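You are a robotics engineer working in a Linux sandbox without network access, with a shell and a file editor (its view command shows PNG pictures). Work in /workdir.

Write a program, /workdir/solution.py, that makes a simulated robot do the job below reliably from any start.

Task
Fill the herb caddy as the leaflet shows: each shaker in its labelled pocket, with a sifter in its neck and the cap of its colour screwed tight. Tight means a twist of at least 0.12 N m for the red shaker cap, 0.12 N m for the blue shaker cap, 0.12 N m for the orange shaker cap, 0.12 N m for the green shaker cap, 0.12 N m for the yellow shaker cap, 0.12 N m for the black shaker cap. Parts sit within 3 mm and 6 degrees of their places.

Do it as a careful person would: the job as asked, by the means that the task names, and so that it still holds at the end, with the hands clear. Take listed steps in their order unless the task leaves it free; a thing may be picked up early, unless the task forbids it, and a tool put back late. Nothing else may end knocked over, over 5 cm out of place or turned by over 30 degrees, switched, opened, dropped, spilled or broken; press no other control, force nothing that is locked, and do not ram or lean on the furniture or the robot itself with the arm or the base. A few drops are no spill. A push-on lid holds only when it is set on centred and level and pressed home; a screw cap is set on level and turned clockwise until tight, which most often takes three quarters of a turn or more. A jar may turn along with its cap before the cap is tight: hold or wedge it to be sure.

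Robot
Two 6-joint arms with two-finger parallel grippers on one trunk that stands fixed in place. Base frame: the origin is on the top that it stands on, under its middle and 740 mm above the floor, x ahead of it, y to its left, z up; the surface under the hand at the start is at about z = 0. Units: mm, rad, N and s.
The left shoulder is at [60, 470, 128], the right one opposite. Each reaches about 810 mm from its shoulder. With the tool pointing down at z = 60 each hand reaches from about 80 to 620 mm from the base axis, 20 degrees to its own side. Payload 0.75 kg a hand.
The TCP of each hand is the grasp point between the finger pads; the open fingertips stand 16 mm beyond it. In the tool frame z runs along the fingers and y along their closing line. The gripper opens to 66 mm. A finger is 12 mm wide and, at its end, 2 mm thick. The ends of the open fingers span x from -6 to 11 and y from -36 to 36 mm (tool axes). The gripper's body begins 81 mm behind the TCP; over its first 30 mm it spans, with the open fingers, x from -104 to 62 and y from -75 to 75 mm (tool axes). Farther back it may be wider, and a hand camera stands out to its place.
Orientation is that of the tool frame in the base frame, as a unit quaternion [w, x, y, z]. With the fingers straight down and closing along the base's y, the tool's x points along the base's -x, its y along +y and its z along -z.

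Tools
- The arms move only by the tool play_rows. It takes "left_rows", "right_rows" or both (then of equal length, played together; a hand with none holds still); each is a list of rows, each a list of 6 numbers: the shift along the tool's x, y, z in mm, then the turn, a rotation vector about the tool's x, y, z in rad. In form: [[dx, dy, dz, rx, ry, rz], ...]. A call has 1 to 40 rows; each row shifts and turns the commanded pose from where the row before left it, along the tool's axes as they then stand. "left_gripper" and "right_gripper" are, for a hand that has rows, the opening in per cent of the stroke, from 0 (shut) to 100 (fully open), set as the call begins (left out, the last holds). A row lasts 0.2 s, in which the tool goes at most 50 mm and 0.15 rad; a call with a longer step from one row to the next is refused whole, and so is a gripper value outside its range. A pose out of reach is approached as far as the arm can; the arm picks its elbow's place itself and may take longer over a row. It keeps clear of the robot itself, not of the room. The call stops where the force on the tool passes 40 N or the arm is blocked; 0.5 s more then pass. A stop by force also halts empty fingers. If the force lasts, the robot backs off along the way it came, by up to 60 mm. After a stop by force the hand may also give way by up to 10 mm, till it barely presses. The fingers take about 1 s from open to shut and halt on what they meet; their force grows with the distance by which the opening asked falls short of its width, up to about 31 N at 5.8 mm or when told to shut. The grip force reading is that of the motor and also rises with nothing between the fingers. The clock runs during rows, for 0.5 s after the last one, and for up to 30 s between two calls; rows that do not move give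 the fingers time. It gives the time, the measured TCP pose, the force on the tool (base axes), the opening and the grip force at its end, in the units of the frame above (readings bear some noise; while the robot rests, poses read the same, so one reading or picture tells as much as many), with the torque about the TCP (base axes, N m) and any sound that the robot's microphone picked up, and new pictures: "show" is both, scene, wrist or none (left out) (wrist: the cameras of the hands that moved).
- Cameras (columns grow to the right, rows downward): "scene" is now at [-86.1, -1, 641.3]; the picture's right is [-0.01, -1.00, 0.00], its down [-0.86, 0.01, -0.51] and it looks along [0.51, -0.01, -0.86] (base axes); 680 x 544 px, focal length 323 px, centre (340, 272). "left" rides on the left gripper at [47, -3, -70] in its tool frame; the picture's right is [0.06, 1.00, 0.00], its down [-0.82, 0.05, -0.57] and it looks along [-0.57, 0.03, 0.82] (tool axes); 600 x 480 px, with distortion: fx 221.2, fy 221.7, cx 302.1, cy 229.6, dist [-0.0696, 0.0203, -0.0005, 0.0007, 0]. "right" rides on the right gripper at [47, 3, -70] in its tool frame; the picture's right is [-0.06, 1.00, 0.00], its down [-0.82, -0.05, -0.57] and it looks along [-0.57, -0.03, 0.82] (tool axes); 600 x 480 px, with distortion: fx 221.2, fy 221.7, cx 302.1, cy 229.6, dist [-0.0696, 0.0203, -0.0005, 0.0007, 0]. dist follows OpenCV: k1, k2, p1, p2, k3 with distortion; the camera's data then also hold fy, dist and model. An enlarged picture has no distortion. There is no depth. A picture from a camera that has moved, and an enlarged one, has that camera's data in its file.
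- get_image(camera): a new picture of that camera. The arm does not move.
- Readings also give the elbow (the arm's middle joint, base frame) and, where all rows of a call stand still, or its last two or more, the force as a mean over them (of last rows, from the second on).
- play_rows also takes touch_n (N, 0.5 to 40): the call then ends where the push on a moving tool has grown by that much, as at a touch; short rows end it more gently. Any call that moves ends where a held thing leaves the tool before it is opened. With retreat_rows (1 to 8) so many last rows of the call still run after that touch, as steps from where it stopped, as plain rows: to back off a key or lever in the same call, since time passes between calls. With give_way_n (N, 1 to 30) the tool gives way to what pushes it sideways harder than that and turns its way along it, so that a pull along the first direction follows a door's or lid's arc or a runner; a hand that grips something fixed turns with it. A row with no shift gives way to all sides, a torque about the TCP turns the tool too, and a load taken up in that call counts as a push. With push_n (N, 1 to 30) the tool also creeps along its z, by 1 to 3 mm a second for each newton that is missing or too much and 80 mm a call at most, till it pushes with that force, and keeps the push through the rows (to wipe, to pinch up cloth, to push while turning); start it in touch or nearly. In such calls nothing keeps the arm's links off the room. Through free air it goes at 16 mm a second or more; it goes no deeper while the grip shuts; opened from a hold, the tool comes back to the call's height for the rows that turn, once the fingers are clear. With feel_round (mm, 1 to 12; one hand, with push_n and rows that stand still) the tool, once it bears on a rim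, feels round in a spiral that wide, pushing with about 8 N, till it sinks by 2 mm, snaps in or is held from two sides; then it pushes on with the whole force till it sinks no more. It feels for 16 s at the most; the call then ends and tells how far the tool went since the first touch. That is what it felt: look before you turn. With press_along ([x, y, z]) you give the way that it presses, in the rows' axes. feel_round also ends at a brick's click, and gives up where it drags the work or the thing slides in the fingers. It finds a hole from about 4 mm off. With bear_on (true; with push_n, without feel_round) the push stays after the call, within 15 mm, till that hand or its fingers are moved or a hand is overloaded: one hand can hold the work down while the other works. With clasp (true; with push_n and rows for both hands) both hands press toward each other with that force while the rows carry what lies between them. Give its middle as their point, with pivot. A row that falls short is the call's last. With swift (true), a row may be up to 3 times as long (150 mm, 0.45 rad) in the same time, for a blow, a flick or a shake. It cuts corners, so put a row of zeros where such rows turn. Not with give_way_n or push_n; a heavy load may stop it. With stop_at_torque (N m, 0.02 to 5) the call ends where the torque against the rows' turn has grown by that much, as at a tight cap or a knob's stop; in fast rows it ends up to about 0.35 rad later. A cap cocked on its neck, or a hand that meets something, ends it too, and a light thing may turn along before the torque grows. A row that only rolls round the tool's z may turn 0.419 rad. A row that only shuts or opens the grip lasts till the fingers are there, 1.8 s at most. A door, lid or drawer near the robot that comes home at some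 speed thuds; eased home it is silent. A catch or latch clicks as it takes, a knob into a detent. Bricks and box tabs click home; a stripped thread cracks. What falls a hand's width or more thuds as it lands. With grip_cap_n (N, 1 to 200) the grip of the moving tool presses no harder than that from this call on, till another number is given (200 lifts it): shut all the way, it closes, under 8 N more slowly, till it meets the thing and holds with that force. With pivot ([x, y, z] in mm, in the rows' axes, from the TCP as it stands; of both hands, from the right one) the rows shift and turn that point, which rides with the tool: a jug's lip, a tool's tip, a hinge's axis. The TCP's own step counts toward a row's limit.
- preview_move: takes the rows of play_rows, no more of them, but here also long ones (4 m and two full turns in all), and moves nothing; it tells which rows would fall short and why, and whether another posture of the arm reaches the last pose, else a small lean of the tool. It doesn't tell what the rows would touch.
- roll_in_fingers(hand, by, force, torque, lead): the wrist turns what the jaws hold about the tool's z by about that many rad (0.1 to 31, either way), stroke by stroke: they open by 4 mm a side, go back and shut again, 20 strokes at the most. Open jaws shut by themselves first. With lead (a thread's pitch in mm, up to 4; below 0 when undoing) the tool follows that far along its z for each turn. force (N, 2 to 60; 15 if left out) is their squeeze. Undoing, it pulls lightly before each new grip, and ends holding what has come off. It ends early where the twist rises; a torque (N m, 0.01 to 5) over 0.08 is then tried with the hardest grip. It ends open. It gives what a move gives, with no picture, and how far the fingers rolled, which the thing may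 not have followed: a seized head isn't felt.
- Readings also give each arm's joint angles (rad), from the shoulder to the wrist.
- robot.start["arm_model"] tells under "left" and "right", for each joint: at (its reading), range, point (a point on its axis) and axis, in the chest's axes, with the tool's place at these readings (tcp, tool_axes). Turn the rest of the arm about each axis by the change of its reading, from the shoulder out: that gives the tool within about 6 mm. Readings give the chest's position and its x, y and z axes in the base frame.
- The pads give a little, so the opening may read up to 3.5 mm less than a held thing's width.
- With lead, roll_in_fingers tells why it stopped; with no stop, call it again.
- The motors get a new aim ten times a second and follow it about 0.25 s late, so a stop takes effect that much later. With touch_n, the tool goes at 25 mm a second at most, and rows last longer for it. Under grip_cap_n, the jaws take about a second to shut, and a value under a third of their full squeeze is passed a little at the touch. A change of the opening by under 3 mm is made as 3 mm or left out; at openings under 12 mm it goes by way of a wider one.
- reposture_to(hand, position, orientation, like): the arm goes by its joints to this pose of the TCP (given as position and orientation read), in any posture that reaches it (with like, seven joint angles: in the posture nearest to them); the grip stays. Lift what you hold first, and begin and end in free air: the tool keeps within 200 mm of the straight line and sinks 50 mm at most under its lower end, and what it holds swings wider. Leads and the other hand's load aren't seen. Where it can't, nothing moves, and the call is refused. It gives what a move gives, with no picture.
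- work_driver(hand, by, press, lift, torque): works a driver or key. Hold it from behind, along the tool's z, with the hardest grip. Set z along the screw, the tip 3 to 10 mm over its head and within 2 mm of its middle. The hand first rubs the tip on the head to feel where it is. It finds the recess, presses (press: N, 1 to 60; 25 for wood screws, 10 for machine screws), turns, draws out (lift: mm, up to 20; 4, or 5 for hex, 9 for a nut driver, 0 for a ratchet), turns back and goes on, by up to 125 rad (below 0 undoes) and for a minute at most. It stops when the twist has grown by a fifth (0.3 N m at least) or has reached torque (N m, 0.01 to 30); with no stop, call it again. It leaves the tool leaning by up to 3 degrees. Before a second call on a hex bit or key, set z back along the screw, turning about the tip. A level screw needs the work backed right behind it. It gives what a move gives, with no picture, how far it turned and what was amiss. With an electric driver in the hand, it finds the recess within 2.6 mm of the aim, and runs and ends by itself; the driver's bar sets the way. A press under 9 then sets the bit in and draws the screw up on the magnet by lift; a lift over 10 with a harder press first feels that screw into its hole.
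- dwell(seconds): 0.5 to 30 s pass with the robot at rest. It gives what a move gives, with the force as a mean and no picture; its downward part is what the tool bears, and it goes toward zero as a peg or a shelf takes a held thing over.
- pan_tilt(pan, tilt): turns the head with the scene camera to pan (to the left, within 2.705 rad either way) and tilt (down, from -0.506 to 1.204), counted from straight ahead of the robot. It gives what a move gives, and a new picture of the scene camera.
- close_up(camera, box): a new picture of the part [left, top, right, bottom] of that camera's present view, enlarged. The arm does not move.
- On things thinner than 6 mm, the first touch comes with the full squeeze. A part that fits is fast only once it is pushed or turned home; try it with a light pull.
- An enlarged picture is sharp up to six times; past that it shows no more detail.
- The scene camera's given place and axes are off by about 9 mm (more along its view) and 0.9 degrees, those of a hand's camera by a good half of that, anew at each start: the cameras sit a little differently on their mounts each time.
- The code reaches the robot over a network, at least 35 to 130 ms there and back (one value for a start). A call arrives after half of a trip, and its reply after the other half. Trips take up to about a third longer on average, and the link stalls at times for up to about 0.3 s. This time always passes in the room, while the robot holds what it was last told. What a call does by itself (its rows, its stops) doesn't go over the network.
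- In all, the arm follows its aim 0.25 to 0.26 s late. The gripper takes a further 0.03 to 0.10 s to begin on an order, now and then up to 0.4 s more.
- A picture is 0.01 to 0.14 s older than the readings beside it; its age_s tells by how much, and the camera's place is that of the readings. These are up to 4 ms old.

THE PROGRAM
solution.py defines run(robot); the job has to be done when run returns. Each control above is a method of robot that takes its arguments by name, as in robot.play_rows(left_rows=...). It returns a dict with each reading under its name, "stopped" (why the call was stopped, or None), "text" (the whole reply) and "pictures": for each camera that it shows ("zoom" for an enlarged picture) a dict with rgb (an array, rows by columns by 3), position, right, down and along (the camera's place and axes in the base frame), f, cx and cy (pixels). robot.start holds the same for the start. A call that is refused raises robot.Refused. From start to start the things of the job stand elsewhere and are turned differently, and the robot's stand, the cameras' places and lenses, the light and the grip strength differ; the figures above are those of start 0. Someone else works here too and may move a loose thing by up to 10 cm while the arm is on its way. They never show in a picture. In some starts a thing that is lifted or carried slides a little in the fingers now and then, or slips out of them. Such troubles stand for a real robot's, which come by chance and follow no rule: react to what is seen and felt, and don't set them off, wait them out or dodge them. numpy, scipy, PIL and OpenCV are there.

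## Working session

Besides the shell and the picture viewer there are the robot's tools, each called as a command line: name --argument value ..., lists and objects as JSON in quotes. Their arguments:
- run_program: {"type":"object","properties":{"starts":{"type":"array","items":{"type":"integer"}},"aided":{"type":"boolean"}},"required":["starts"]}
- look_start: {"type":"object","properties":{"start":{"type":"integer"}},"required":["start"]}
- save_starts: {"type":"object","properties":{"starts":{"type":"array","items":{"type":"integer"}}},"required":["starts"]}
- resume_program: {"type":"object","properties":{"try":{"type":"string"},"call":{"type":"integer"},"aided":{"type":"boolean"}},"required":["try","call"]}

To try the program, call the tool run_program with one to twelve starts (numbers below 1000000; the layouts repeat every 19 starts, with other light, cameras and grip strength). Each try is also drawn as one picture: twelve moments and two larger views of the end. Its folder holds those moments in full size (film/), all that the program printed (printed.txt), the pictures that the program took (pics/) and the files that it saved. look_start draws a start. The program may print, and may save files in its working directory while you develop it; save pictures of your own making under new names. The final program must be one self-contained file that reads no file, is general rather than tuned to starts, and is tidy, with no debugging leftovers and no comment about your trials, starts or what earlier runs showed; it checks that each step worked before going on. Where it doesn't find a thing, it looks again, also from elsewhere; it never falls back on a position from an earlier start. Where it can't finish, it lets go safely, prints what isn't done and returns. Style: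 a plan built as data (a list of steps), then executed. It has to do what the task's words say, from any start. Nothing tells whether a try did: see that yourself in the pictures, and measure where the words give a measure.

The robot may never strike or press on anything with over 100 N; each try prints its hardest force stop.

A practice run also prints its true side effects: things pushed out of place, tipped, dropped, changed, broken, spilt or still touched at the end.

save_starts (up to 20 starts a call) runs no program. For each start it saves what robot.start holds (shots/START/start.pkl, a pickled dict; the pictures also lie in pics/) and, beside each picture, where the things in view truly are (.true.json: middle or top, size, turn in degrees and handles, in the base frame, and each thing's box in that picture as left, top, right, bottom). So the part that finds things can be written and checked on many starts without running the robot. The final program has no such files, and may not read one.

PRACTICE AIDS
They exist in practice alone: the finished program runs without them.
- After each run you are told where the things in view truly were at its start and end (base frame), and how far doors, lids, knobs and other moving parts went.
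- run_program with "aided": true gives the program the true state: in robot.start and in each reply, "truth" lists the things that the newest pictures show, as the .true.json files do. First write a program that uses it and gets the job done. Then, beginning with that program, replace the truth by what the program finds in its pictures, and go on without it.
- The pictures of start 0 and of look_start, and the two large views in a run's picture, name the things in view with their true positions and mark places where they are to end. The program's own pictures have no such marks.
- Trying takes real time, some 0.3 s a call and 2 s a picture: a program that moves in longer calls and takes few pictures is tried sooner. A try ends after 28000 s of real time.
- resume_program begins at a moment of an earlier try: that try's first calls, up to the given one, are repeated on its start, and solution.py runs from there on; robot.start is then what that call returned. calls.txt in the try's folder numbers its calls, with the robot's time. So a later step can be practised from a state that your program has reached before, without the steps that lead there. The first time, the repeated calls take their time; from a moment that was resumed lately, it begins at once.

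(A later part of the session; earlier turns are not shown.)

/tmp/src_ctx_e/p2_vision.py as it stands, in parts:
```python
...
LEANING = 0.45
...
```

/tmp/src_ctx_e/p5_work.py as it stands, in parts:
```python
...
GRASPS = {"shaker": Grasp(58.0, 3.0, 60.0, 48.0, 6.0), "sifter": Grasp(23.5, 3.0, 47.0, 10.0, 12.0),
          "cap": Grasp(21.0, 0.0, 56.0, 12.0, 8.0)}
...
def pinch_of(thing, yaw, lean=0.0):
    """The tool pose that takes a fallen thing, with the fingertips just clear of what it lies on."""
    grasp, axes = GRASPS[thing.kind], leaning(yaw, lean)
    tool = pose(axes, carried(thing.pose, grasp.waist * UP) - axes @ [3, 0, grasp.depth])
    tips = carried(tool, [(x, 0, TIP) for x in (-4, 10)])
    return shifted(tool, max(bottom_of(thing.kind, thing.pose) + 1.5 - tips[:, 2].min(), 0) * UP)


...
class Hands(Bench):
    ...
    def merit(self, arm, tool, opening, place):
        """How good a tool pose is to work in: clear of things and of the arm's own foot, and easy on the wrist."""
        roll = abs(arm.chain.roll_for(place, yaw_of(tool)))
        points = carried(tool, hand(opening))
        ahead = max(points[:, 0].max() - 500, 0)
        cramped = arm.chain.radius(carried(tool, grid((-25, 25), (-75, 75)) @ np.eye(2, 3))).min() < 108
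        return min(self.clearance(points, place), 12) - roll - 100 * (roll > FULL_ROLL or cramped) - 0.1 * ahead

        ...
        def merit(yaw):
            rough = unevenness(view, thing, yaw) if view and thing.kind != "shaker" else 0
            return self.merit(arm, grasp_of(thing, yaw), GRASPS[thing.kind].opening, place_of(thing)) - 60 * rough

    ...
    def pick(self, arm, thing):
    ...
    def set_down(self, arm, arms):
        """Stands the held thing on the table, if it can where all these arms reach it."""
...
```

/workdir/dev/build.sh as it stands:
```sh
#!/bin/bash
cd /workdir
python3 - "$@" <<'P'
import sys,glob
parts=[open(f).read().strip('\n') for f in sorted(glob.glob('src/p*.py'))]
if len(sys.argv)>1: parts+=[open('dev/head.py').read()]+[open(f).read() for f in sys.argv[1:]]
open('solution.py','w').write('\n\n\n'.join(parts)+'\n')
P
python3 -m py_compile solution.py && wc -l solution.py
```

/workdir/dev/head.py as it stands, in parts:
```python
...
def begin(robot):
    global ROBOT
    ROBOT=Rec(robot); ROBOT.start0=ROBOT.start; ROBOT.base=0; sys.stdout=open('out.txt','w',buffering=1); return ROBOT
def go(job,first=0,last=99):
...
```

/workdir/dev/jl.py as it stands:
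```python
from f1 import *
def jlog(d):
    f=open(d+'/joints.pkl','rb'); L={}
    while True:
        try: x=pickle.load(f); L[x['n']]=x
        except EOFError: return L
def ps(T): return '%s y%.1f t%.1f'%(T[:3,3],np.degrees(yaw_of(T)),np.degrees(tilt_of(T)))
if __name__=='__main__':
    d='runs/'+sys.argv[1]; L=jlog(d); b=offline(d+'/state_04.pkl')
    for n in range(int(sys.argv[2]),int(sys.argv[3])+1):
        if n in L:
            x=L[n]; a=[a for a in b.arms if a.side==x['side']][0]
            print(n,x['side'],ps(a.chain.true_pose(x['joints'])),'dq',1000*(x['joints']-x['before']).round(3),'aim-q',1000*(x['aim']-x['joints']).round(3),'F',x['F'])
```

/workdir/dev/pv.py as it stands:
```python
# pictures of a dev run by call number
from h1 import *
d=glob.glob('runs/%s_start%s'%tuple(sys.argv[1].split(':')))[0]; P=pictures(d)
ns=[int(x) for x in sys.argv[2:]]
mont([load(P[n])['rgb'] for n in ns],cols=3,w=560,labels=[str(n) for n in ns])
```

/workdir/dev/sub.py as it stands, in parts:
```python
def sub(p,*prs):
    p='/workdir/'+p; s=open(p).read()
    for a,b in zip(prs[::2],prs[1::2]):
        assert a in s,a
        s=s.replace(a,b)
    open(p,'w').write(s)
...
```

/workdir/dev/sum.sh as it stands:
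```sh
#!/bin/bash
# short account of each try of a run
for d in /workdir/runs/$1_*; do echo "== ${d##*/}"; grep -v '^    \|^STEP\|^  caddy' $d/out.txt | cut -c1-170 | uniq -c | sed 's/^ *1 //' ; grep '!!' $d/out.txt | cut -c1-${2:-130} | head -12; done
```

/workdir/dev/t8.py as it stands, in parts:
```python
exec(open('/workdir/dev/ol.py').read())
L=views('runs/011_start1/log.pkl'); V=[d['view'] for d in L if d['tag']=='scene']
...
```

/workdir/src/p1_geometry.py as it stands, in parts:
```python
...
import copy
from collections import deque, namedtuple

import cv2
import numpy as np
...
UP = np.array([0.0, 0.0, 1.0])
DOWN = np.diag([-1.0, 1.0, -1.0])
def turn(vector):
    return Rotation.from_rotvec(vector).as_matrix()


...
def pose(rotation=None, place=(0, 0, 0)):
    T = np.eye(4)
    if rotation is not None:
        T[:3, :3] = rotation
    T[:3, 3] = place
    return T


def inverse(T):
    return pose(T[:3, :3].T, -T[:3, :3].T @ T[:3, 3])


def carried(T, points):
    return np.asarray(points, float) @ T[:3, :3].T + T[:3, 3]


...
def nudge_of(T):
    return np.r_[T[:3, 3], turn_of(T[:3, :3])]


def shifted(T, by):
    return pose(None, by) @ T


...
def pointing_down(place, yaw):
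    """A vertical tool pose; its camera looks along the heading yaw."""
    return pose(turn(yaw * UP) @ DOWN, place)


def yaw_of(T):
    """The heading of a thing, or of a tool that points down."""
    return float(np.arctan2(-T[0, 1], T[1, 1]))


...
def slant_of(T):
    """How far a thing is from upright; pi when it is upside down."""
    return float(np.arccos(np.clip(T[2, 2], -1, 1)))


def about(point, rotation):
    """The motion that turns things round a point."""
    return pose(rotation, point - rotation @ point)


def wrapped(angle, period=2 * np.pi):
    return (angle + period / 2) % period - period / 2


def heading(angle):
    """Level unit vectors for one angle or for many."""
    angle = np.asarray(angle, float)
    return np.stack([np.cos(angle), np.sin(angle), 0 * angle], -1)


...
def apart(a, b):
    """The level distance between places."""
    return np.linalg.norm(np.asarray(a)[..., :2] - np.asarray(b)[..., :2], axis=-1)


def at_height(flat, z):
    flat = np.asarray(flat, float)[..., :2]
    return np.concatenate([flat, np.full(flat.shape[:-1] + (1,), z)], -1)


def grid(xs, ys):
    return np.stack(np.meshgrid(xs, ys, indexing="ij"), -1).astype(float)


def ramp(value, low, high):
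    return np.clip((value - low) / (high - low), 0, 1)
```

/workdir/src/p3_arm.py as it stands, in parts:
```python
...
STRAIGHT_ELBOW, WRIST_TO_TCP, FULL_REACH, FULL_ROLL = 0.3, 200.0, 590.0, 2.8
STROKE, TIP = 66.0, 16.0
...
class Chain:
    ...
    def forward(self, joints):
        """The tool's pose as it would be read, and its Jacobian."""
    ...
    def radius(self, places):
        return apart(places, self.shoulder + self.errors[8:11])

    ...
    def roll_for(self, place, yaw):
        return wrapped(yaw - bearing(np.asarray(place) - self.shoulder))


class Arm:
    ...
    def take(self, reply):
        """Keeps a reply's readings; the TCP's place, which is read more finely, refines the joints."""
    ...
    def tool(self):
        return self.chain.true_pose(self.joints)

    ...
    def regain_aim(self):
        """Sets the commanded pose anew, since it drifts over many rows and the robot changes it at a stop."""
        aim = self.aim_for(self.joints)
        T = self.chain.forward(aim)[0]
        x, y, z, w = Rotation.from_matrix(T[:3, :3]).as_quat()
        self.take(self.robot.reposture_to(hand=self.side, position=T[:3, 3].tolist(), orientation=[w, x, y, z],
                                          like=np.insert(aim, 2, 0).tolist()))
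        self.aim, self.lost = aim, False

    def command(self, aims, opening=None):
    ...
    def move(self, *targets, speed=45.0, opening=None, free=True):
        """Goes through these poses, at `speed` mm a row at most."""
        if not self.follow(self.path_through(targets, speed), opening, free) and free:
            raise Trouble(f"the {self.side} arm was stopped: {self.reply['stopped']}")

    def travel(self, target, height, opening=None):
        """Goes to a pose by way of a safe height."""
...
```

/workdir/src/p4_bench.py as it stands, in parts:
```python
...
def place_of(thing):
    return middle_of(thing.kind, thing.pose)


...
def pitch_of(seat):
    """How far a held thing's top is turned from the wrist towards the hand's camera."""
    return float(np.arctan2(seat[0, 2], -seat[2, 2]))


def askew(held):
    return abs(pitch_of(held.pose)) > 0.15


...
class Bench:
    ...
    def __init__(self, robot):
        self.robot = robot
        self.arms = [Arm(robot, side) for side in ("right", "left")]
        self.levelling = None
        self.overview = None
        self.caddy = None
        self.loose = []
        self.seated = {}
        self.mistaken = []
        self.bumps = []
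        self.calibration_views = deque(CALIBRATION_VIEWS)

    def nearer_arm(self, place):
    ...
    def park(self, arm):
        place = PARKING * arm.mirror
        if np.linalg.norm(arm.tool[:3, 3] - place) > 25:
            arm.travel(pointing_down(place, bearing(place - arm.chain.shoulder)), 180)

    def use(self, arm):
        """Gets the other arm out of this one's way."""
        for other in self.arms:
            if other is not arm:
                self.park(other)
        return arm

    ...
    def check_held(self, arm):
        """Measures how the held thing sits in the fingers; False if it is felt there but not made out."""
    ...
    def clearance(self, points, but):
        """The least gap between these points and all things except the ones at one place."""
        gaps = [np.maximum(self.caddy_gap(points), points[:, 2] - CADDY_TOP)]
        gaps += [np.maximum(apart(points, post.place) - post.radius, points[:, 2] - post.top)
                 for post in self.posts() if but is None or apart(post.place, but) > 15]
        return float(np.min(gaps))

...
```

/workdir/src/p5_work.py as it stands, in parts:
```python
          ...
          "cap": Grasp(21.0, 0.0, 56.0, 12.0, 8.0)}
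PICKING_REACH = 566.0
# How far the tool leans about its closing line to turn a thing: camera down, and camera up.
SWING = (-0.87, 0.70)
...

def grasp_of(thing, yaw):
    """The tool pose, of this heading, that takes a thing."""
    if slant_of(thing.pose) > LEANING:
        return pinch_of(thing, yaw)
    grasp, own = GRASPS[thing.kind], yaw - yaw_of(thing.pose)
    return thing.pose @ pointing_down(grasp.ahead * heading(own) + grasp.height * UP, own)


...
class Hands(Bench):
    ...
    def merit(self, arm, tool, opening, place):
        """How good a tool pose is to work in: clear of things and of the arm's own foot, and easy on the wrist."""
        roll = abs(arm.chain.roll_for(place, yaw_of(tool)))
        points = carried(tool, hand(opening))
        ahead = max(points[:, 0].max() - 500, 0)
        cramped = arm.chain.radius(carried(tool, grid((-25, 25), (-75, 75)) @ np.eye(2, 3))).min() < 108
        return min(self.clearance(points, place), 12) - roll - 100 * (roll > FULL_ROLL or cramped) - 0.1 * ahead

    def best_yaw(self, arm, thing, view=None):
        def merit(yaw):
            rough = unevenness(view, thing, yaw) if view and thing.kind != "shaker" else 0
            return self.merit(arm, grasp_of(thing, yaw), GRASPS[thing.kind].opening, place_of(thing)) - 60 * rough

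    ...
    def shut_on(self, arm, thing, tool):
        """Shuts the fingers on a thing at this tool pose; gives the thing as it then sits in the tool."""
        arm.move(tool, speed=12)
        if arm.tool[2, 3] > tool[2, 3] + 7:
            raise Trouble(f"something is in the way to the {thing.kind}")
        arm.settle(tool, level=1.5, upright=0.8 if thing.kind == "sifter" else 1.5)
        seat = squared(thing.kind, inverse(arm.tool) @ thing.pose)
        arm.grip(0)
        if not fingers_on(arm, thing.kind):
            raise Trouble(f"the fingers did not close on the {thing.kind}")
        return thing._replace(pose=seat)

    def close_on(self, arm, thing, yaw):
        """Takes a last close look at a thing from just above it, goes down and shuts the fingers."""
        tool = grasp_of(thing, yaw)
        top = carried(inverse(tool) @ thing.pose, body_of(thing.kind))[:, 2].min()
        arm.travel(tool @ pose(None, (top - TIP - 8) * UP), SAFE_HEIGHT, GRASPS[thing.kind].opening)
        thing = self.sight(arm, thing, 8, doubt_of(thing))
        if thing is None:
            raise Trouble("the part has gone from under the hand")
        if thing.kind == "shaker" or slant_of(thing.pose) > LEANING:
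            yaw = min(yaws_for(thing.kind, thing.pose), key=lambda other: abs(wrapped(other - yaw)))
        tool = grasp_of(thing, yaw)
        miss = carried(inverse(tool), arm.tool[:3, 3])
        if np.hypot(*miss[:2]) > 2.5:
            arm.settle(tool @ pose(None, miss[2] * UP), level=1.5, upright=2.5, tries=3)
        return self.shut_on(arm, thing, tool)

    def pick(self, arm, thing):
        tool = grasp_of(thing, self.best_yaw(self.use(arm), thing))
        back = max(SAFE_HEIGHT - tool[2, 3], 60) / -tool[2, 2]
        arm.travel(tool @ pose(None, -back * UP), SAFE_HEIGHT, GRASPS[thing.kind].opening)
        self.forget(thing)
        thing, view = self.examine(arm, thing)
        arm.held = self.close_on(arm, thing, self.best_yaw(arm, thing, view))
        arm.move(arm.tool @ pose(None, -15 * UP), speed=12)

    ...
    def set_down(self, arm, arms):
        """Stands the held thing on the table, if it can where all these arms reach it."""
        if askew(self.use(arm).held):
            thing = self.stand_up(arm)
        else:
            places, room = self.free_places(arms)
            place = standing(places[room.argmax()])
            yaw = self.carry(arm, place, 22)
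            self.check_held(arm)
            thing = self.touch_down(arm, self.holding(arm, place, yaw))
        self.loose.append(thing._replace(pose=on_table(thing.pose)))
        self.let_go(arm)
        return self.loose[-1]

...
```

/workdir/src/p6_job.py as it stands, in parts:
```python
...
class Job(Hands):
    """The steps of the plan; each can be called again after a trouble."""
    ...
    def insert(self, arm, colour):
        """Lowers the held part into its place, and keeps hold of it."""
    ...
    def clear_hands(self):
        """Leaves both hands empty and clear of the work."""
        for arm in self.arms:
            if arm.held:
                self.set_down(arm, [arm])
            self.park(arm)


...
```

```bash
cd /workdir; dev/sum.sh 041; for d in runs/041_*; do echo $d $(grep -c 'lower (True' $d/out.txt) $(grep -c 'lower (False' $d/out.txt) $(grep -c 'TIGHT' $d/out.txt); done; grep -h 'lower (False' runs/041_*/out.txt; sed -n '/STEP 14/,$p' runs/041_start211/out.txt | cut -c1-170 | head -90
```

```text
== 041_start122
DONE call 785 t 1219.8 real 1700
== 041_start123
DONE call 826 t 1310.0 real 1724
== 041_start124
DONE call 823 t 1299.3 real 1748
== 041_start125
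DONE call 835 t 1340.7 real 1803
== 041_start126
DONE call 849 t 1324.0 real 1749
== 041_start127
DONE call 870 t 1348.0 real 1796
== 041_start128
DONE call 812 t 1261.6 real 1788
== 041_start129
DONE call 836 t 1298.5 real 1755
== 041_start130
stand the black shaker in its pocket: the shaker is not where it was
DONE call 884 t 1433.5 real 1882
== 041_start131
DONE call 849 t 1354.2 real 1739
== 041_start211
put a sifter in the orange shaker: the part has gone from under the hand
      7 put a sifter in the black shaker: something is in the way to the sifter
FAILED put a sifter in the black shaker
clear the hands: it found no way there; nothing moved
== 041_start212
stand the yellow shaker in its pocket: the part has gone from under the hand
DONE call 827 t 1253.9 real 1659
runs/041_start122 18 0 6
runs/041_start123 18 0 6
runs/041_start124 18 1 6
runs/041_start125 18 2 6
runs/041_start126 18 1 6
runs/041_start127 18 0 6
runs/041_start128 18 0 6
runs/041_start129 18 0 6
runs/041_start130 18 0 6
runs/041_start131 18 0 6
runs/041_start211 10 0 0
runs/041_start212 18 0 6
    lower (False, '[-0.3 -0.5 17.3  0.1  0.2]', 'r494') #270-276
    lower (False, '[ 1.4 -0.6 17.7  0.8 -0.1]', 'r542') #129-137
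    lower (False, '[-0.5 -1.  18.6 -0.3 -0.3]', 'r542') #142-147
    lower (False, '[ 0.3 -1.9 18.9 -0.3 -0.3]', 'r533') #163-170
STEP 14 put a sifter in the black shaker call 394 t 554.9 real 602
      see sifter None w20 [ 3.5 -2.3 -0.6  0.  -0.   0.3] s1.00 n98 #399
    examine ('[ 180.9 -397.     7.6]', 'slant 0') #398-399
      see sifter None w8 [ 0.2 -0.  -0.5  0.   0.1  0.6] s1.00 n100 #401
put a sifter in the black shaker: something is in the way to the sifter
    survey ([], []) #408-414
      see sifter None w20 [ 3.5 -2.2 -0.2  0.  -0.   0.3] s1.00 n99 #417
    examine ('[ 181.  -397.1    7.8]', 'slant 0') #416-417
      see sifter None w8 [ 0.2 -0.  -0.4 -0.   0.1 -0.8] s1.00 n100 #419
put a sifter in the black shaker: something is in the way to the sifter
    survey ([], []) #426-432
      see sifter None w20 [ 3.7 -2.1 -0.6  0.  -0.   0.2] s1.00 n98 #435
    examine ('[ 181.1 -397.     7.5]', 'slant 0') #434-435
      see sifter None w8 [ 0.2 -0.4 -0.   0.  -0.   0. ] s1.00 n100 #437
put a sifter in the black shaker: something is in the way to the sifter
    survey ([], []) #444-450
      see sifter None w20 [ 3.6 -2.2 -0.4  0.  -0.   0.2] s1.00 n98 #453
    examine ('[ 181.  -397.1    7.7]', 'slant 0') #452-453
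      see sifter None w8 [ 0.4 -0.1 -0.5 -0.  -0.  -0.3] s1.00 n100 #455
put a sifter in the black shaker: something is in the way to the sifter
    survey ([], []) #465-471
      see sifter None w20 [ 3.7 -2.4 -0.7  0.  -0.   0.3] s1.00 n99 #474
    examine ('[ 181.1 -397.2    7.3]', 'slant 0') #473-474
      see sifter None w8 [ 0.1 -0.2  0.  -0.  -0.   0. ] s1.00 n100 #476
put a sifter in the black shaker: something is in the way to the sifter
    survey ([], []) #486-492
      see sifter None w20 [ 3.8 -2.1 -0.1 -0.  -0.   0.2] s1.00 n99 #495
    examine ('[ 181.2 -397.1    7.9]', 'slant 0') #494-495
      see sifter None w8 [-0.2 -0.4 -0.5 -0.  -0.  -0. ] s1.00 n100 #497
put a sifter in the black shaker: something is in the way to the sifter
    survey ([], []) #504-510
      see sifter None w20 [ 3.7 -2.4 -0.4 -0.  -0.   0.2] s1.00 n98 #513
    examine ('[ 181.1 -397.3    7.6]', 'slant 0') #512-513
      see sifter None w8 [ 0.2  0.  -0.3  0.  -0.  -0.1] s1.00 n100 #515
put a sifter in the black shaker: something is in the way to the sifter
FAILED put a sifter in the black shaker
clear the hands: it found no way there; nothing moved
    survey ([], []) #525-531
```

```bash
cd /workdir; grep -A12 '^39[5-9] ' runs/041_start211/moves.txt | head -22 | cut -c1-200; python3 dev/jl.py 041_start211 397 404; python3 dev/pv.py 041:211 399 401 417
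```

```text
395 556.0 repo left 0 {} [359.4, 62.9, 131.2] q7 1.716 F [5.2, -7.5, 2.1] Mz -0.02 op 47.1 0.1  
396 561.7 play left 26 {} [296.6, 398.7, 225.3] q7 -0.014 F [4.9, -1.5, 2.3] Mz -0.03 op 47.1 0.1  
397 562.6 repo right 0 {} [293.9, -397.6, 220.0] q7 0.003 F [-4.6, -1.1, -3.0] Mz 0.01 op 46.9 0.0  
398 564.3 play right 6 {'right_gripper': 71.21212121212122} [176.4, -389.9, 131.1] q7 -0.099 F [3.7, 2.7, 2.7] Mz 0.0 op 46.9 0.0  
400 565.9 play right 4 {'right_gripper': 71.21212121212122} [179.8, -390.1, 38.3] q7 0.147 F [0.2, 0.8, 4.1] Mz 0.05 op 46.9 0.1  
402 566.8 play right 3 {} [179.7, -390.1, 38.1] q7 0.147 F [0.3, 0.7, 4.1] Mz 0.03 op 46.9 0.0  
403 567.7 play right 2 {} [177.2, -389.8, 50.2] q7 0.164 F [0.6, -0.5, -4.9] Mz 0.01 op 46.9 0.2  
404 568.7 play right 1 {'right_gripper': 90.75757575757575} [177.6, -389.5, 50.7] q7 0.164 F [0.7, 0.6, -3.7] Mz -0.01 op 59.8 0.0  
405 570.5 play right 6 {} [177.1, -387.7, 145.0] q7 0.182 F [1.7, 0.1, -4.0] Mz -0.02 op 59.8 0.1  
406 571.4 play left 2 {} [295.4, 398.9, 225.0] q7 -0.014 F [-1.5, 1.0, -1.5] Mz 0.01 op 47.1 0.1  
407 572.4 play left 1 {'left_gripper': 91.06060606060606} [295.4, 398.9, 225.0] q7 -0.014 F [-0.2, 0.1, -0.2] Mz 0.02 op 60.1 0.0  
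408 573.3 play left 2 {} [295.4, 398.9, 225.0] q7 -0.014 F [1.8, -0.7, 1.1] Mz 0.01 op 60.1 0.1  
409 574.1 repo right 0 {} [177.9, -387.1, 145.0] q7 0.18 F [-0.1, 0.9, 1.6] Mz 0.0 op 59.8 0.1  
410 576.1 play right 7 {} [298.0, -395.4, 212.9] q7 0.009 F [-4.4, -1.5, -3.2] Mz -0.02 op 59.8 0.0  
415 578.4 repo right 0 {} [298.8, -395.0, 213.2] q7 0.009 F [-0.8, -0.7, 1.7] Mz 0.03 op 59.8 0.1  
416 580.2 play right 6 {'right_gripper': 71.21212121212122} [177.9, -389.7, 133.5] q7 -0.098 F [3.9, 1.9, 2.8] Mz 0.0 op 46.9 0.0  
398 right [ 180.77 -395.23  132.51] y39.1 t0.6 dq [ 298. -349.  520.   -7. -178. -102.] aim-q [18. -2. -7. -1. -0. 15.] F [3.7, 2.7, 2.7]
400 right [ 184.09 -394.39   39.7 ] y24.3 t0.6 dq [ -11.  221.  224.    2. -424.  246.] aim-q [ -5.   2.   7.   3. -14.   3.] F [0.2, 0.8, 4.1]
402 right [ 183.87 -394.5    39.49] y24.3 t0.6 dq [ 0. -0.  1.  0. -1. -0.] aim-q [ -10.   57.   39.    4. -103.   -8.] F [0.3, 0.7, 4.1]
403 right [ 181.51 -394.28   51.54] y24.0 t1.7 dq [ 11. -30. -31.  -0.  79.  17.] aim-q [-10.  34.  28.  -0. -86. -14.] F [0.6, -0.5, -4.9]
404 right [ 181.84 -394.04   52.12] y24.0 t1.4 dq [ 0. -4. -0.  0. -0. -0.] aim-q [-10.  38.  28.  -0. -86. -14.] F [0.7, 0.6, -3.7]
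```

View /workdir/runs/041_start211/film.png

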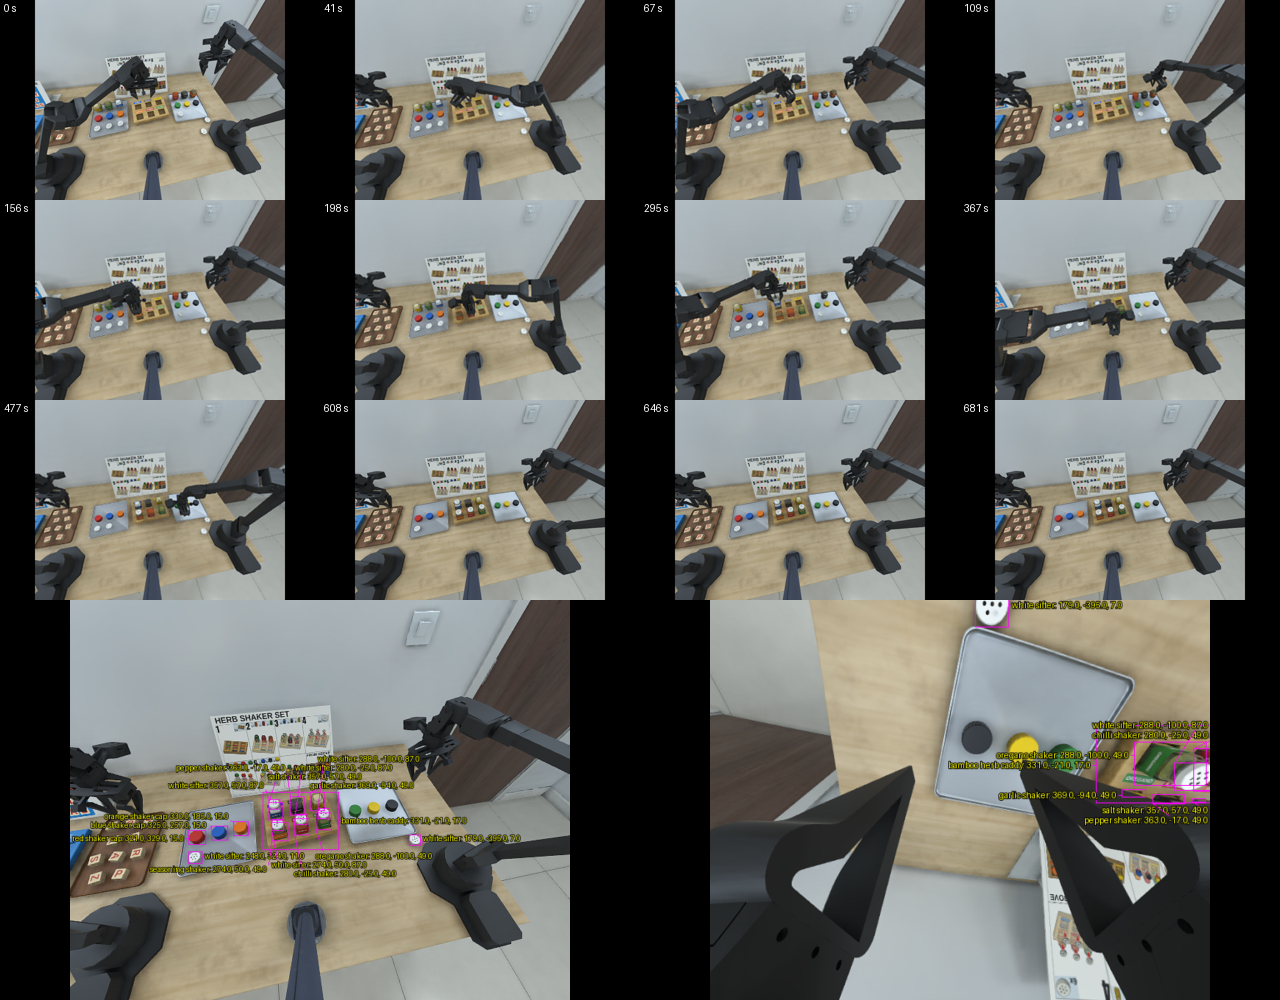

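```bash
cd /workdir; grep -n '^40[02]' runs/041_start211/calls.txt | cut -c1-400; cat > dev/e16.py <<'P'
def run(robot):
    robot=begin(robot); job=Job(robot); arm=job.arms[0]; ch=arm.chain
    print(ch.limits, ch.shoulder)
    job.park(job.arms[1]); job.park(arm)
    az=np.radians(32)
    arm.travel(pointing_down(at_height(ch.shoulder+200*heading(az),150),az),150,47)
    first=True
    for op in (47,):
      for r in (115,125,135,145,155):
        for roll in (0,.5,1,1.57,2.2,2.8,-.5,-1,-1.57,-2.2,-2.8):
            res=[]
            for lean in (0,.1,.2,.3,.45):
                place=at_height(ch.shoulder+r*heading(az),20)
                T=pose(turn(az*UP)@turn([0,lean,0])@turn(roll*UP)@DOWN,place)
                cmd=ch.forward(arm.aim)[0]
                hi=T@pose(None,(0,0,-110)); hi0=shifted(hi,40*heading(az))
                rows=[nudge_of(inverse(cmd)@hi0),nudge_of(inverse(hi0)@hi)]+[[0,0,10,0,0,0]]*11
                x=robot._r.preview_move(right_rows=[[float(v) for v in row] for row in rows])
                if first or r==135 and roll==0: print(r,roll,lean,x['text'],[k for k in x]); first=False
                import re
                m=re.findall(r'[Rr]ows? (\d+)',x['text']); res.append(m[0] if m else '-')
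            print('r',r,'roll',roll,res)
P
dev/build.sh dev/e16.py
```

```text
400:400 565.9 s play_rows
402:402 566.8 s play_rows
2127 solution.py
```

run_program --starts '[211]' --aided true

```text
start 211: the program ran to its end; ended at 24 s after 281 calls; force stops 0; side effects: none; picture: runs/042_start211/film.png
truly, at the start (base frame, mm): bamboo herb caddy middle [331.0, -21.0, 17.0], turned 95.0 degrees; garlic shaker middle [394.0, 333.0, 41.0], turned -91.0 degrees; white sifter middle [248.0, 324.0, 11.0], turned -86.0 degrees; oregano shaker middle [398.0, 262.0, 41.0], turned -82.0 degrees; white sifter middle [252.0, 253.0, 11.0], turned -86.0 degrees; salt shaker middle [403.0, 190.0, 41.0], turned -78.0 degrees; white sifter middle [257.0, 181.0, 11.0], turned -86.0 degrees; chilli shaker middle [400.0, -230.0, 41.0], turned -96.0 degrees; white sifter middle [254.0, -229.0, 11.0], turned -91.0 degrees; pepper shaker middle [400.0, -302.0, 41.0], turned -87.0 degrees; white sifter middle [109.0, -336.0, 7.0], turned -40.0 degrees; seasoning shaker middle [399.0, -374.0, 41.0], turned -83.0 degrees; white sifter middle [179.0, -395.0, 7.0], turned -80.0 degrees; red shaker cap middle [321.0, 329.0, 15.0], turned -86.0 degrees; blue shaker cap middle [325.0, 257.0, 15.0], turned -86.0 degrees; orange shaker cap middle [330.0, 185.0, 15.0], turned -86.0 degrees
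truly, at the end (base frame, mm): bamboo herb caddy middle [331.0, -21.0, 17.0], turned 95.0 degrees; garlic shaker middle [394.0, 333.0, 41.0], turned -91.0 degrees; white sifter middle [248.0, 324.0, 11.0], turned -86.0 degrees; oregano shaker middle [398.0, 262.0, 41.0], turned -82.0 degrees; white sifter middle [252.0, 253.0, 11.0], turned -86.0 degrees; salt shaker middle [403.0, 190.0, 41.0], turned -78.0 degrees; white sifter middle [257.0, 181.0, 11.0], turned -86.0 degrees; chilli shaker middle [400.0, -230.0, 41.0], turned -96.0 degrees; white sifter middle [254.0, -229.0, 11.0], turned -91.0 degrees; pepper shaker middle [400.0, -302.0, 41.0], turned -87.0 degrees; white sifter middle [109.0, -336.0, 7.0], turned -40.0 degrees; seasoning shaker middle [399.0, -374.0, 41.0], turned -83.0 degrees; white sifter middle [179.0, -395.0, 7.0], turned -80.0 degrees; red shaker cap middle [321.0, 329.0, 15.0], turned -86.0 degrees; blue shaker cap middle [325.0, 257.0, 15.0], turned -86.0 degrees; orange shaker cap middle [330.0, 185.0, 15.0], turned -86.0 degrees
```

```bash
cd /workdir; cut -c1-600 runs/042_start211/out.txt
```

```text
[[-3.1  3.1]
 [-1.8  1.2]
 [ 0.3  3.1]
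 [-3.1  3.1]
 [-1.8  2.2]
 [-3.1  3.1]] [  60.1 -470.1  128.1]
115 0 0 right hand would fall short: row 6, 7, 8, 9, 10, 11, 12, 13 (row 6: the arm would meet the robot's body; short by 12.0 mm and 0.0 rad; no clear posture reaches the last pose from here) ['stopped', 'text', 'right hand would fall short', 'truth', 'pictures']
r 115 roll 0 ['6', '6', '8', '9', '10']
r 115 roll 0.5 ['6', '6', '6', '6', '8']
r 115 roll 1 ['6', '6', '6', '6', '6']
r 115 roll 1.57 ['6', '6', '6', '6', '6']
r 115 roll 2.2 ['6', '6', '6', '6', '7']
r 115 roll 2.8 ['6', '6', '7', '9', '10']
r 115 roll -0.5 ['6', '6', '6', '6', '8']
r 115 roll -1 ['6', '6', '6', '6', '6']
r 115 roll -1.57 ['6', '6', '6', '6', '6']
r 115 roll -2.2 ['6', '6', '6', '6', '7']
r 115 roll -2.8 ['6', '6', '6', '8', '10']
r 125 roll 0 ['6', '11', '12', '-', '-']
r 125 roll 0.5 ['6', '6', '6', '8', '10']
r 125 roll 1 ['6', '6', '6', '6', '8']
r 125 roll 1.57 ['6', '6', '6', '6', '8']
r 125 roll 2.2 ['6', '6', '6', '8', '9']
r 125 roll 2.8 ['6', '8', '10', '11', '13']
r 125 roll -0.5 ['6', '6', '7', '9', '10']
r 125 roll -1 ['6', '6', '6', '6', '8']
r 125 roll -1.57 ['6', '6', '6', '6', '8']
r 125 roll -2.2 ['6', '6', '6', '7', '9']
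r 125 roll -2.8 ['6', '8', '9', '11', '12']
135 0 0 right hand would fall short: row 12, 13 (row 12: the arm would meet the robot's body; short by 10.0 mm and 0.0 rad; no clear posture reaches the last pose from here; it does with the tool turned by [-0.262, 0.052, 0.0] rad about the base axes) ['stopped', 'text', 'right hand would fall short', 'truth', 'pictures']
135 0 0.1 every row is in reach ['stopped', 'text', 'every row is in reach', 'truth', 'pictures']
135 0 0.2 every row is in reach ['stopped', 'text', 'every row is in reach', 'truth', 'pictures']
135 0 0.3 every row is in reach ['stopped', 'text', 'every row is in reach', 'truth', 'pictures']
135 0 0.45 every row is in reach ['stopped', 'text', 'every row is in reach', 'truth', 'pictures']
r 135 roll 0 ['12', '-', '-', '-', '-']
r 135 roll 0.5 ['6', '8', '10', '12', '13']
r 135 roll 1 ['6', '6', '7', '9', '10']
r 135 roll 1.57 ['6', '6', '7', '9', '11']
r 135 roll 2.2 ['6', '7', '8', '9', '11']
r 135 roll 2.8 ['9', '11', '13', '-', '-']
r 135 roll -0.5 ['6', '9', '11', '13', '13']
r 135 roll -1 ['6', '6', '7', '9', '10']
r 135 roll -1.57 ['6', '6', '7', '9', '11']
r 135 roll -2.2 ['6', '7', '8', '9', '11']
r 135 roll -2.8 ['9', '10', '12', '-', '-']
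r 145 roll 0 ['-', '-', '-', '-', '-']
r 145 roll 0.5 ['9', '12', '13', '-', '-']
r 145 roll 1 ['6', '8', '10', '11', '13']
r 145 roll 1.57 ['7', '8', '10', '12', '13']
r 145 roll 2.2 ['7', '9', '10', '11', '13']
r 145 roll 2.8 ['11', '-', '-', '-', '-']
r 145 roll -0.5 ['10', '12', '13', '-', '-']
r 145 roll -1 ['6', '8', '10', '11', '13']
r 145 roll -1.57 ['7', '8', '10', '12', '13']
r 145 roll -2.2 ['7', '8', '10', '11', '13']
r 145 roll -2.8 ['11', '13', '-', '-', '-']
r 155 roll 0 ['-', '-', '-', '-', '-']
r 155 roll 0.5 ['12', '-', '-', '-', '-']
r 155 roll 1 ['9', '10', '12', '13', '-']
r 155 roll 1.57 ['9', '11', '13', '-', '-']
r 155 roll 2.2 ['9', '10', '12', '13', '-']
r 155 roll 2.8 ['13', '-', '-', '-', '-']
r 155 roll -0.5 ['12', '-', '-', '-', '-']
r 155 roll -1 ['9', '10', '12', '13', '-']
r 155 roll -1.57 ['9', '11', '13', '-', '-']
r 155 roll -2.2 ['9', '10', '12', '13', '-']
r 155 roll -2.8 ['-', '-', '-', '-', '-']
```

```bash
cd /workdir; cat > dev/e16.py <<'P'
def run(robot):
    import re
    robot=begin(robot); job=Job(robot); arm=job.arms[0]; ch=arm.chain
    job.park(job.arms[1]); job.park(arm)
    for az,op,z in ((32,47,20),(70,47,20),(32,60,20),(32,60,55),(32,47,90)):
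        az=np.radians(az)
        arm.travel(pointing_down(at_height(ch.shoulder+240*heading(az),150),az),150,op)
        print('az',np.degrees(az),'op',op,'z',z)
        for roll in (0,.1,.2,.35,.5,.8,1.2,1.57,2.0,2.4,2.8,-.1,-.2,-.5,-1.57,-2.8):
            res=[]
            for lean in (-.1,0,.1,.2,.3):
                T=pose(turn(az*UP)@turn([0,lean,0])@turn(roll*UP)@DOWN,at_height(ch.shoulder+215*heading(az),z))
                cmd=ch.forward(arm.aim)[0]
                rows=[nudge_of(inverse(cmd)@T)]+[np.r_[T[:3,:3].T@(-3*heading(az)),0,0,0]]*38
                x=robot._r.preview_move(right_rows=[[float(v) for v in row] for row in rows])
                m=re.findall(r'[Rr]ows? (\d+)',x['text']); res.append(215-3*(int(m[0])-1) if m else 0)
            print('  roll',roll,res)
P
dev/build.sh dev/e16.py
```

```text
2122 solution.py
```

run_program --starts '[211]' --aided true

```text
start 211: the program ran to its end; ended at 37 s after 412 calls; force stops 0; side effects: none; picture: runs/043_start211/film.png
truly, at the start (base frame, mm): bamboo herb caddy middle [331.0, -21.0, 17.0], turned 95.0 degrees; garlic shaker middle [394.0, 333.0, 41.0], turned -91.0 degrees; white sifter middle [248.0, 324.0, 11.0], turned -86.0 degrees; oregano shaker middle [398.0, 262.0, 41.0], turned -82.0 degrees; white sifter middle [252.0, 253.0, 11.0], turned -86.0 degrees; salt shaker middle [403.0, 190.0, 41.0], turned -78.0 degrees; white sifter middle [257.0, 181.0, 11.0], turned -86.0 degrees; chilli shaker middle [400.0, -230.0, 41.0], turned -96.0 degrees; white sifter middle [254.0, -229.0, 11.0], turned -91.0 degrees; pepper shaker middle [400.0, -302.0, 41.0], turned -87.0 degrees; white sifter middle [109.0, -336.0, 7.0], turned -40.0 degrees; seasoning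 shaker middle [399.0, -374.0, 41.0], turned -83.0 degrees; white sifter middle [179.0, -395.0, 7.0], turned -80.0 degrees; red shaker cap middle [321.0, 329.0, 15.0], turned -86.0 degrees; blue shaker cap middle [325.0, 257.0, 15.0], turned -86.0 degrees; orange shaker cap middle [330.0, 185.0, 15.0], turned -86.0 degrees
truly, at the end (base frame, mm): bamboo herb caddy middle [331.0, -21.0, 17.0], turned 95.0 degrees; garlic shaker middle [394.0, 333.0, 41.0], turned -91.0 degrees; white sifter middle [248.0, 324.0, 11.0], turned -86.0 degrees; oregano shaker middle [398.0, 262.0, 41.0], turned -82.0 degrees; white sifter middle [252.0, 253.0, 11.0], turned -86.0 degrees; salt shaker middle [403.0, 190.0, 41.0], turned -78.0 degrees; white sifter middle [257.0, 181.0, 11.0], turned -86.0 degrees; chilli shaker middle [400.0, -230.0, 41.0], turned -96.0 degrees; white sifter middle [254.0, -229.0, 11.0], turned -91.0 degrees; pepper shaker middle [400.0, -302.0, 41.0], turned -87.0 degrees; white sifter middle [109.0, -336.0, 7.0], turned -40.0 degrees; seasoning shaker middle [399.0, -374.0, 41.0], turned -83.0 degrees; white sifter middle [179.0, -395.0, 7.0], turned -80.0 degrees; red shaker cap middle [321.0, 329.0, 15.0], turned -86.0 degrees; blue shaker cap middle [325.0, 257.0, 15.0], turned -86.0 degrees; orange shaker cap middle [330.0, 185.0, 15.0], turned -86.0 degrees
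```

```bash
cd /workdir; cut -c1-200 runs/043_start211/out.txt
```

```text
az 32.0 op 47 z 20
  roll 0 [140, 137, 131, 125, 122]
  roll 0.1 [146, 140, 137, 128, 125]
  roll 0.2 [146, 143, 137, 134, 128]
  roll 0.35 [152, 149, 143, 140, 134]
  roll 0.5 [161, 155, 149, 146, 140]
  roll 0.8 [173, 167, 161, 155, 152]
  roll 1.2 [173, 170, 164, 158, 155]
  roll 1.57 [170, 164, 158, 152, 149]
  roll 2.0 [176, 170, 164, 158, 152]
  roll 2.4 [170, 164, 158, 152, 146]
  roll 2.8 [173, 155, 140, 134, 131]
  roll -0.1 [143, 137, 134, 128, 122]
  roll -0.2 [146, 140, 137, 131, 125]
  roll -0.5 [158, 155, 149, 143, 137]
  roll -1.57 [170, 164, 158, 152, 149]
  roll -2.8 [170, 149, 143, 137, 131]
az 70.0 op 47 z 20
  roll 0 [155, 134, 128, 122, 119]
  roll 0.1 [155, 131, 125, 119, 116]
  roll 0.2 [152, 134, 128, 125, 119]
  roll 0.35 [146, 140, 137, 131, 125]
  roll 0.5 [149, 146, 140, 137, 131]
  roll 0.8 [170, 152, 146, 140, 137]
  roll 1.2 [179, 158, 155, 149, 143]
  roll 1.57 [179, 155, 152, 146, 140]
  roll 2.0 [164, 155, 149, 146, 140]
  roll 2.4 [164, 158, 152, 146, 140]
  roll 2.8 [173, 155, 140, 137, 131]
  roll -0.1 [155, 137, 131, 125, 122]
  roll -0.2 [155, 140, 134, 131, 125]
  roll -0.5 [158, 152, 146, 143, 137]
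  roll -1.57 [179, 155, 149, 143, 140]
  roll -2.8 [170, 149, 134, 131, 125]
az 32.0 op 60 z 20
  roll 0 [137, 131, 128, 122, 119]
  roll 0.1 [143, 137, 134, 125, 122]
  roll 0.2 [146, 143, 137, 131, 125]
  roll 0.35 [152, 149, 143, 140, 134]
  roll 0.5 [161, 155, 149, 146, 140]
  roll 0.8 [176, 170, 164, 161, 155]
  roll 1.2 [182, 176, 170, 164, 161]
  roll 1.57 [176, 170, 164, 158, 155]
  roll 2.0 [179, 176, 170, 164, 158]
  roll 2.4 [170, 167, 161, 155, 146]
  roll 2.8 [173, 155, 140, 134, 128]
  roll -0.1 [140, 137, 131, 125, 122]
  roll -0.2 [143, 140, 134, 131, 122]
  roll -0.5 [158, 155, 149, 143, 137]
  roll -1.57 [176, 170, 164, 158, 155]
  roll -2.8 [167, 149, 143, 137, 131]
az 32.0 op 60 z 55
  roll 0 [128, 122, 122, 119, 122]
  roll 0.1 [131, 128, 125, 122, 128]
  roll 0.2 [134, 131, 128, 128, 128]
  roll 0.35 [140, 137, 134, 134, 134]
  roll 0.5 [146, 143, 140, 140, 137]
  roll 0.8 [164, 161, 155, 149, 149]
  roll 1.2 [173, 167, 161, 158, 155]
  roll 1.57 [170, 164, 161, 155, 152]
  roll 2.0 [173, 167, 161, 158, 152]
  roll 2.4 [161, 155, 149, 146, 143]
  roll 2.8 [143, 134, 131, 131, 125]
  roll -0.1 [128, 125, 122, 122, 125]
  roll -0.2 [131, 128, 125, 125, 128]
  roll -0.5 [146, 140, 137, 137, 137]
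  roll -1.57 [167, 164, 158, 155, 152]
  roll -2.8 [140, 137, 134, 131, 128]
az 32.0 op 47 z 90
  roll 0 [119, 119, 122, 122, 125]
  roll 0.1 [125, 125, 125, 125, 128]
  roll 0.2 [125, 125, 125, 128, 128]
  roll 0.35 [131, 128, 131, 134, 134]
  roll 0.5 [134, 134, 134, 137, 137]
  roll 0.8 [140, 140, 140, 140, 143]
  roll 1.2 [146, 143, 143, 143, 146]
  roll 1.57 [143, 143, 143, 140, 143]
  roll 2.0 [140, 140, 140, 140, 140]
  roll 2.4 [134, 134, 134, 134, 134]
  roll 2.8 [122, 122, 122, 125, 125]
  roll -0.1 [122, 122, 125, 125, 128]
  roll -0.2 [125, 122, 125, 128, 128]
  roll -0.5 [131, 131, 134, 134, 134]
  roll -1.57 [143, 143, 143, 140, 143]
  roll -2.8 [125, 122, 125, 125, 128]
```

```bash
cd /workdir; cat > /tmp/ed.py <<'P'
import sys; sys.path.insert(0,'/workdir/dev')
from sub import *
sub('src/p5_work.py',
'''def grasp_of(thing, yaw):
    """The tool pose, of this heading, that takes a thing."""
    if slant_of(thing.pose) > LEANING:
        return pinch_of(thing, yaw)
    grasp, own = GRASPS[thing.kind], yaw - yaw_of(thing.pose)
    return thing.pose @ pointing_down(grasp.ahead * heading(own) + grasp.height * UP, own)
''','''def grasp_of(arm, thing, yaw):
    """The tool pose, of this heading, that takes a thing; near the arm's own foot the wrist leans away."""
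    place, grasp, own = place_of(thing), GRASPS[thing.kind], yaw - yaw_of(thing.pose)
    lean = 0.3 * ramp(FOOT_ROOM + 22 - arm.chain.radius(place), 0, 45) * np.cos(arm.chain.roll_for(place, yaw))
    if slant_of(thing.pose) > LEANING:
        return pinch_of(thing, yaw, lean)
    upright = thing.pose @ pointing_down(grasp.ahead * heading(own) + grasp.height * UP, own)
    return upright @ about(np.array([grasp.ahead, 0, TIP - 4]), turn([0, lean, 0]))
''',
'''PICKING_REACH = 566.0
''','''# How near to its shoulder's axis, and how far from it, an upright hand can pick.
FOOT_ROOM, PICKING_REACH = 150.0, 566.0
''',
'''        cramped = arm.chain.radius(carried(tool, grid((-25, 25), (-75, 75)) @ np.eye(2, 3))).min() < 108
        return min(self.clearance(points, place), 12) - roll - 100 * (roll > FULL_ROLL or cramped) - 0.1 * ahead
''','''        cramped = max(FOOT_ROOM + 35 * min(roll, 1) - arm.chain.radius(place), 0)
        balked = sum(apart(tool[:3, 3], other[:3, 3]) < 15 and abs(wrapped(yaw_of(tool) - yaw_of(other))) < 0.4
                     for other in self.balked)
        return (min(self.clearance(points, place), 12) - roll - 100 * (roll > FULL_ROLL)
                - 3 * cramped - 0.1 * ahead - 40 * balked)
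''',
'''self.merit(arm, grasp_of(thing, yaw), GRASPS[thing.kind].opening, place_of(thing)) - 60 * rough''',
'''self.merit(arm, grasp_of(arm, thing, yaw), GRASPS[thing.kind].opening, place_of(thing)) - 60 * rough''',
'''        arm.move(tool, speed=12)
        if arm.tool[2, 3] > tool[2, 3] + 7:
''','''        self.balked.append(tool)
        arm.move(tool, speed=12)
        if arm.tool[2, 3] > tool[2, 3] + 7:
''',
'''close on the {thing.kind}")
        return thing''','''close on the {thing.kind}")
        self.balked.pop()
        return thing''',
'tool = grasp_of(thing, yaw)','tool = grasp_of(arm, thing, yaw)',
'tool = grasp_of(thing, self.best_yaw','tool = grasp_of(arm, thing, self.best_yaw',
'''        if askew(self.use(arm).held):
''','''        if abs(pitch_of(self.use(arm).held.pose)) > LEANING:
''')
sub('src/p4_bench.py','''        self.bumps = []
''','''        self.bumps = []
        self.balked = []
''')
sub('src/p3_arm.py',
'''        self.take(self.robot.reposture_to(hand=self.side, position=T[:3, 3].tolist(), orientation=[w, x, y, z],
                                          like=np.insert(aim, 2, 0).tolist()))
        self.aim, self.lost = aim, False
''','''        self.lost = False
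        with suppress(self.robot.Refused):
            self.take(self.robot.reposture_to(hand=self.side, position=T[:3, 3].tolist(), orientation=[w, x, y, z],
                                              like=np.insert(aim, 2, 0).tolist()))
            self.aim = aim
''')
sub('src/p1_geometry.py','''from collections import deque, namedtuple
''','''from collections import deque, namedtuple
from contextlib import suppress
''')
P
python3 /tmp/ed.py; grep -n 'grasp_of' src/*.py | cut -c1-140; cat > dev/e17.py <<'P'
def run(robot):
    robot=begin(robot); job=Job(robot); go(job,0,2)
    arm=job.arms[0]
    for _ in range(2):
        t=min((t for t in job.loose if t.kind=='sifter'),key=lambda t:arm.chain.radius(place_of(t)))
        print('radius',arm.chain.radius(place_of(t)))
        job.pick(arm,t); job.check_held(arm)
        t=job.set_down(arm,job.arms); job.pick(arm,t); job.check_held(arm); job.set_down(arm,job.arms)
    job.clear_hands()
P
dev/build.sh dev/e17.py
```

```text
src/p5_work.py:27:def grasp_of(arm, thing, yaw):
src/p5_work.py:81:            return self.merit(arm, grasp_of(arm, thing, yaw), GRASPS[thing.kind].opening, place_of(thing)) - 60 * rough
src/p5_work.py:101:        tool = grasp_of(arm, thing, yaw)
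src/p5_work.py:109:        tool = grasp_of(arm, thing, yaw)
src/p5_work.py:116:        tool = grasp_of(arm, thing, self.best_yaw(self.use(arm), thing))
2126 solution.py
```

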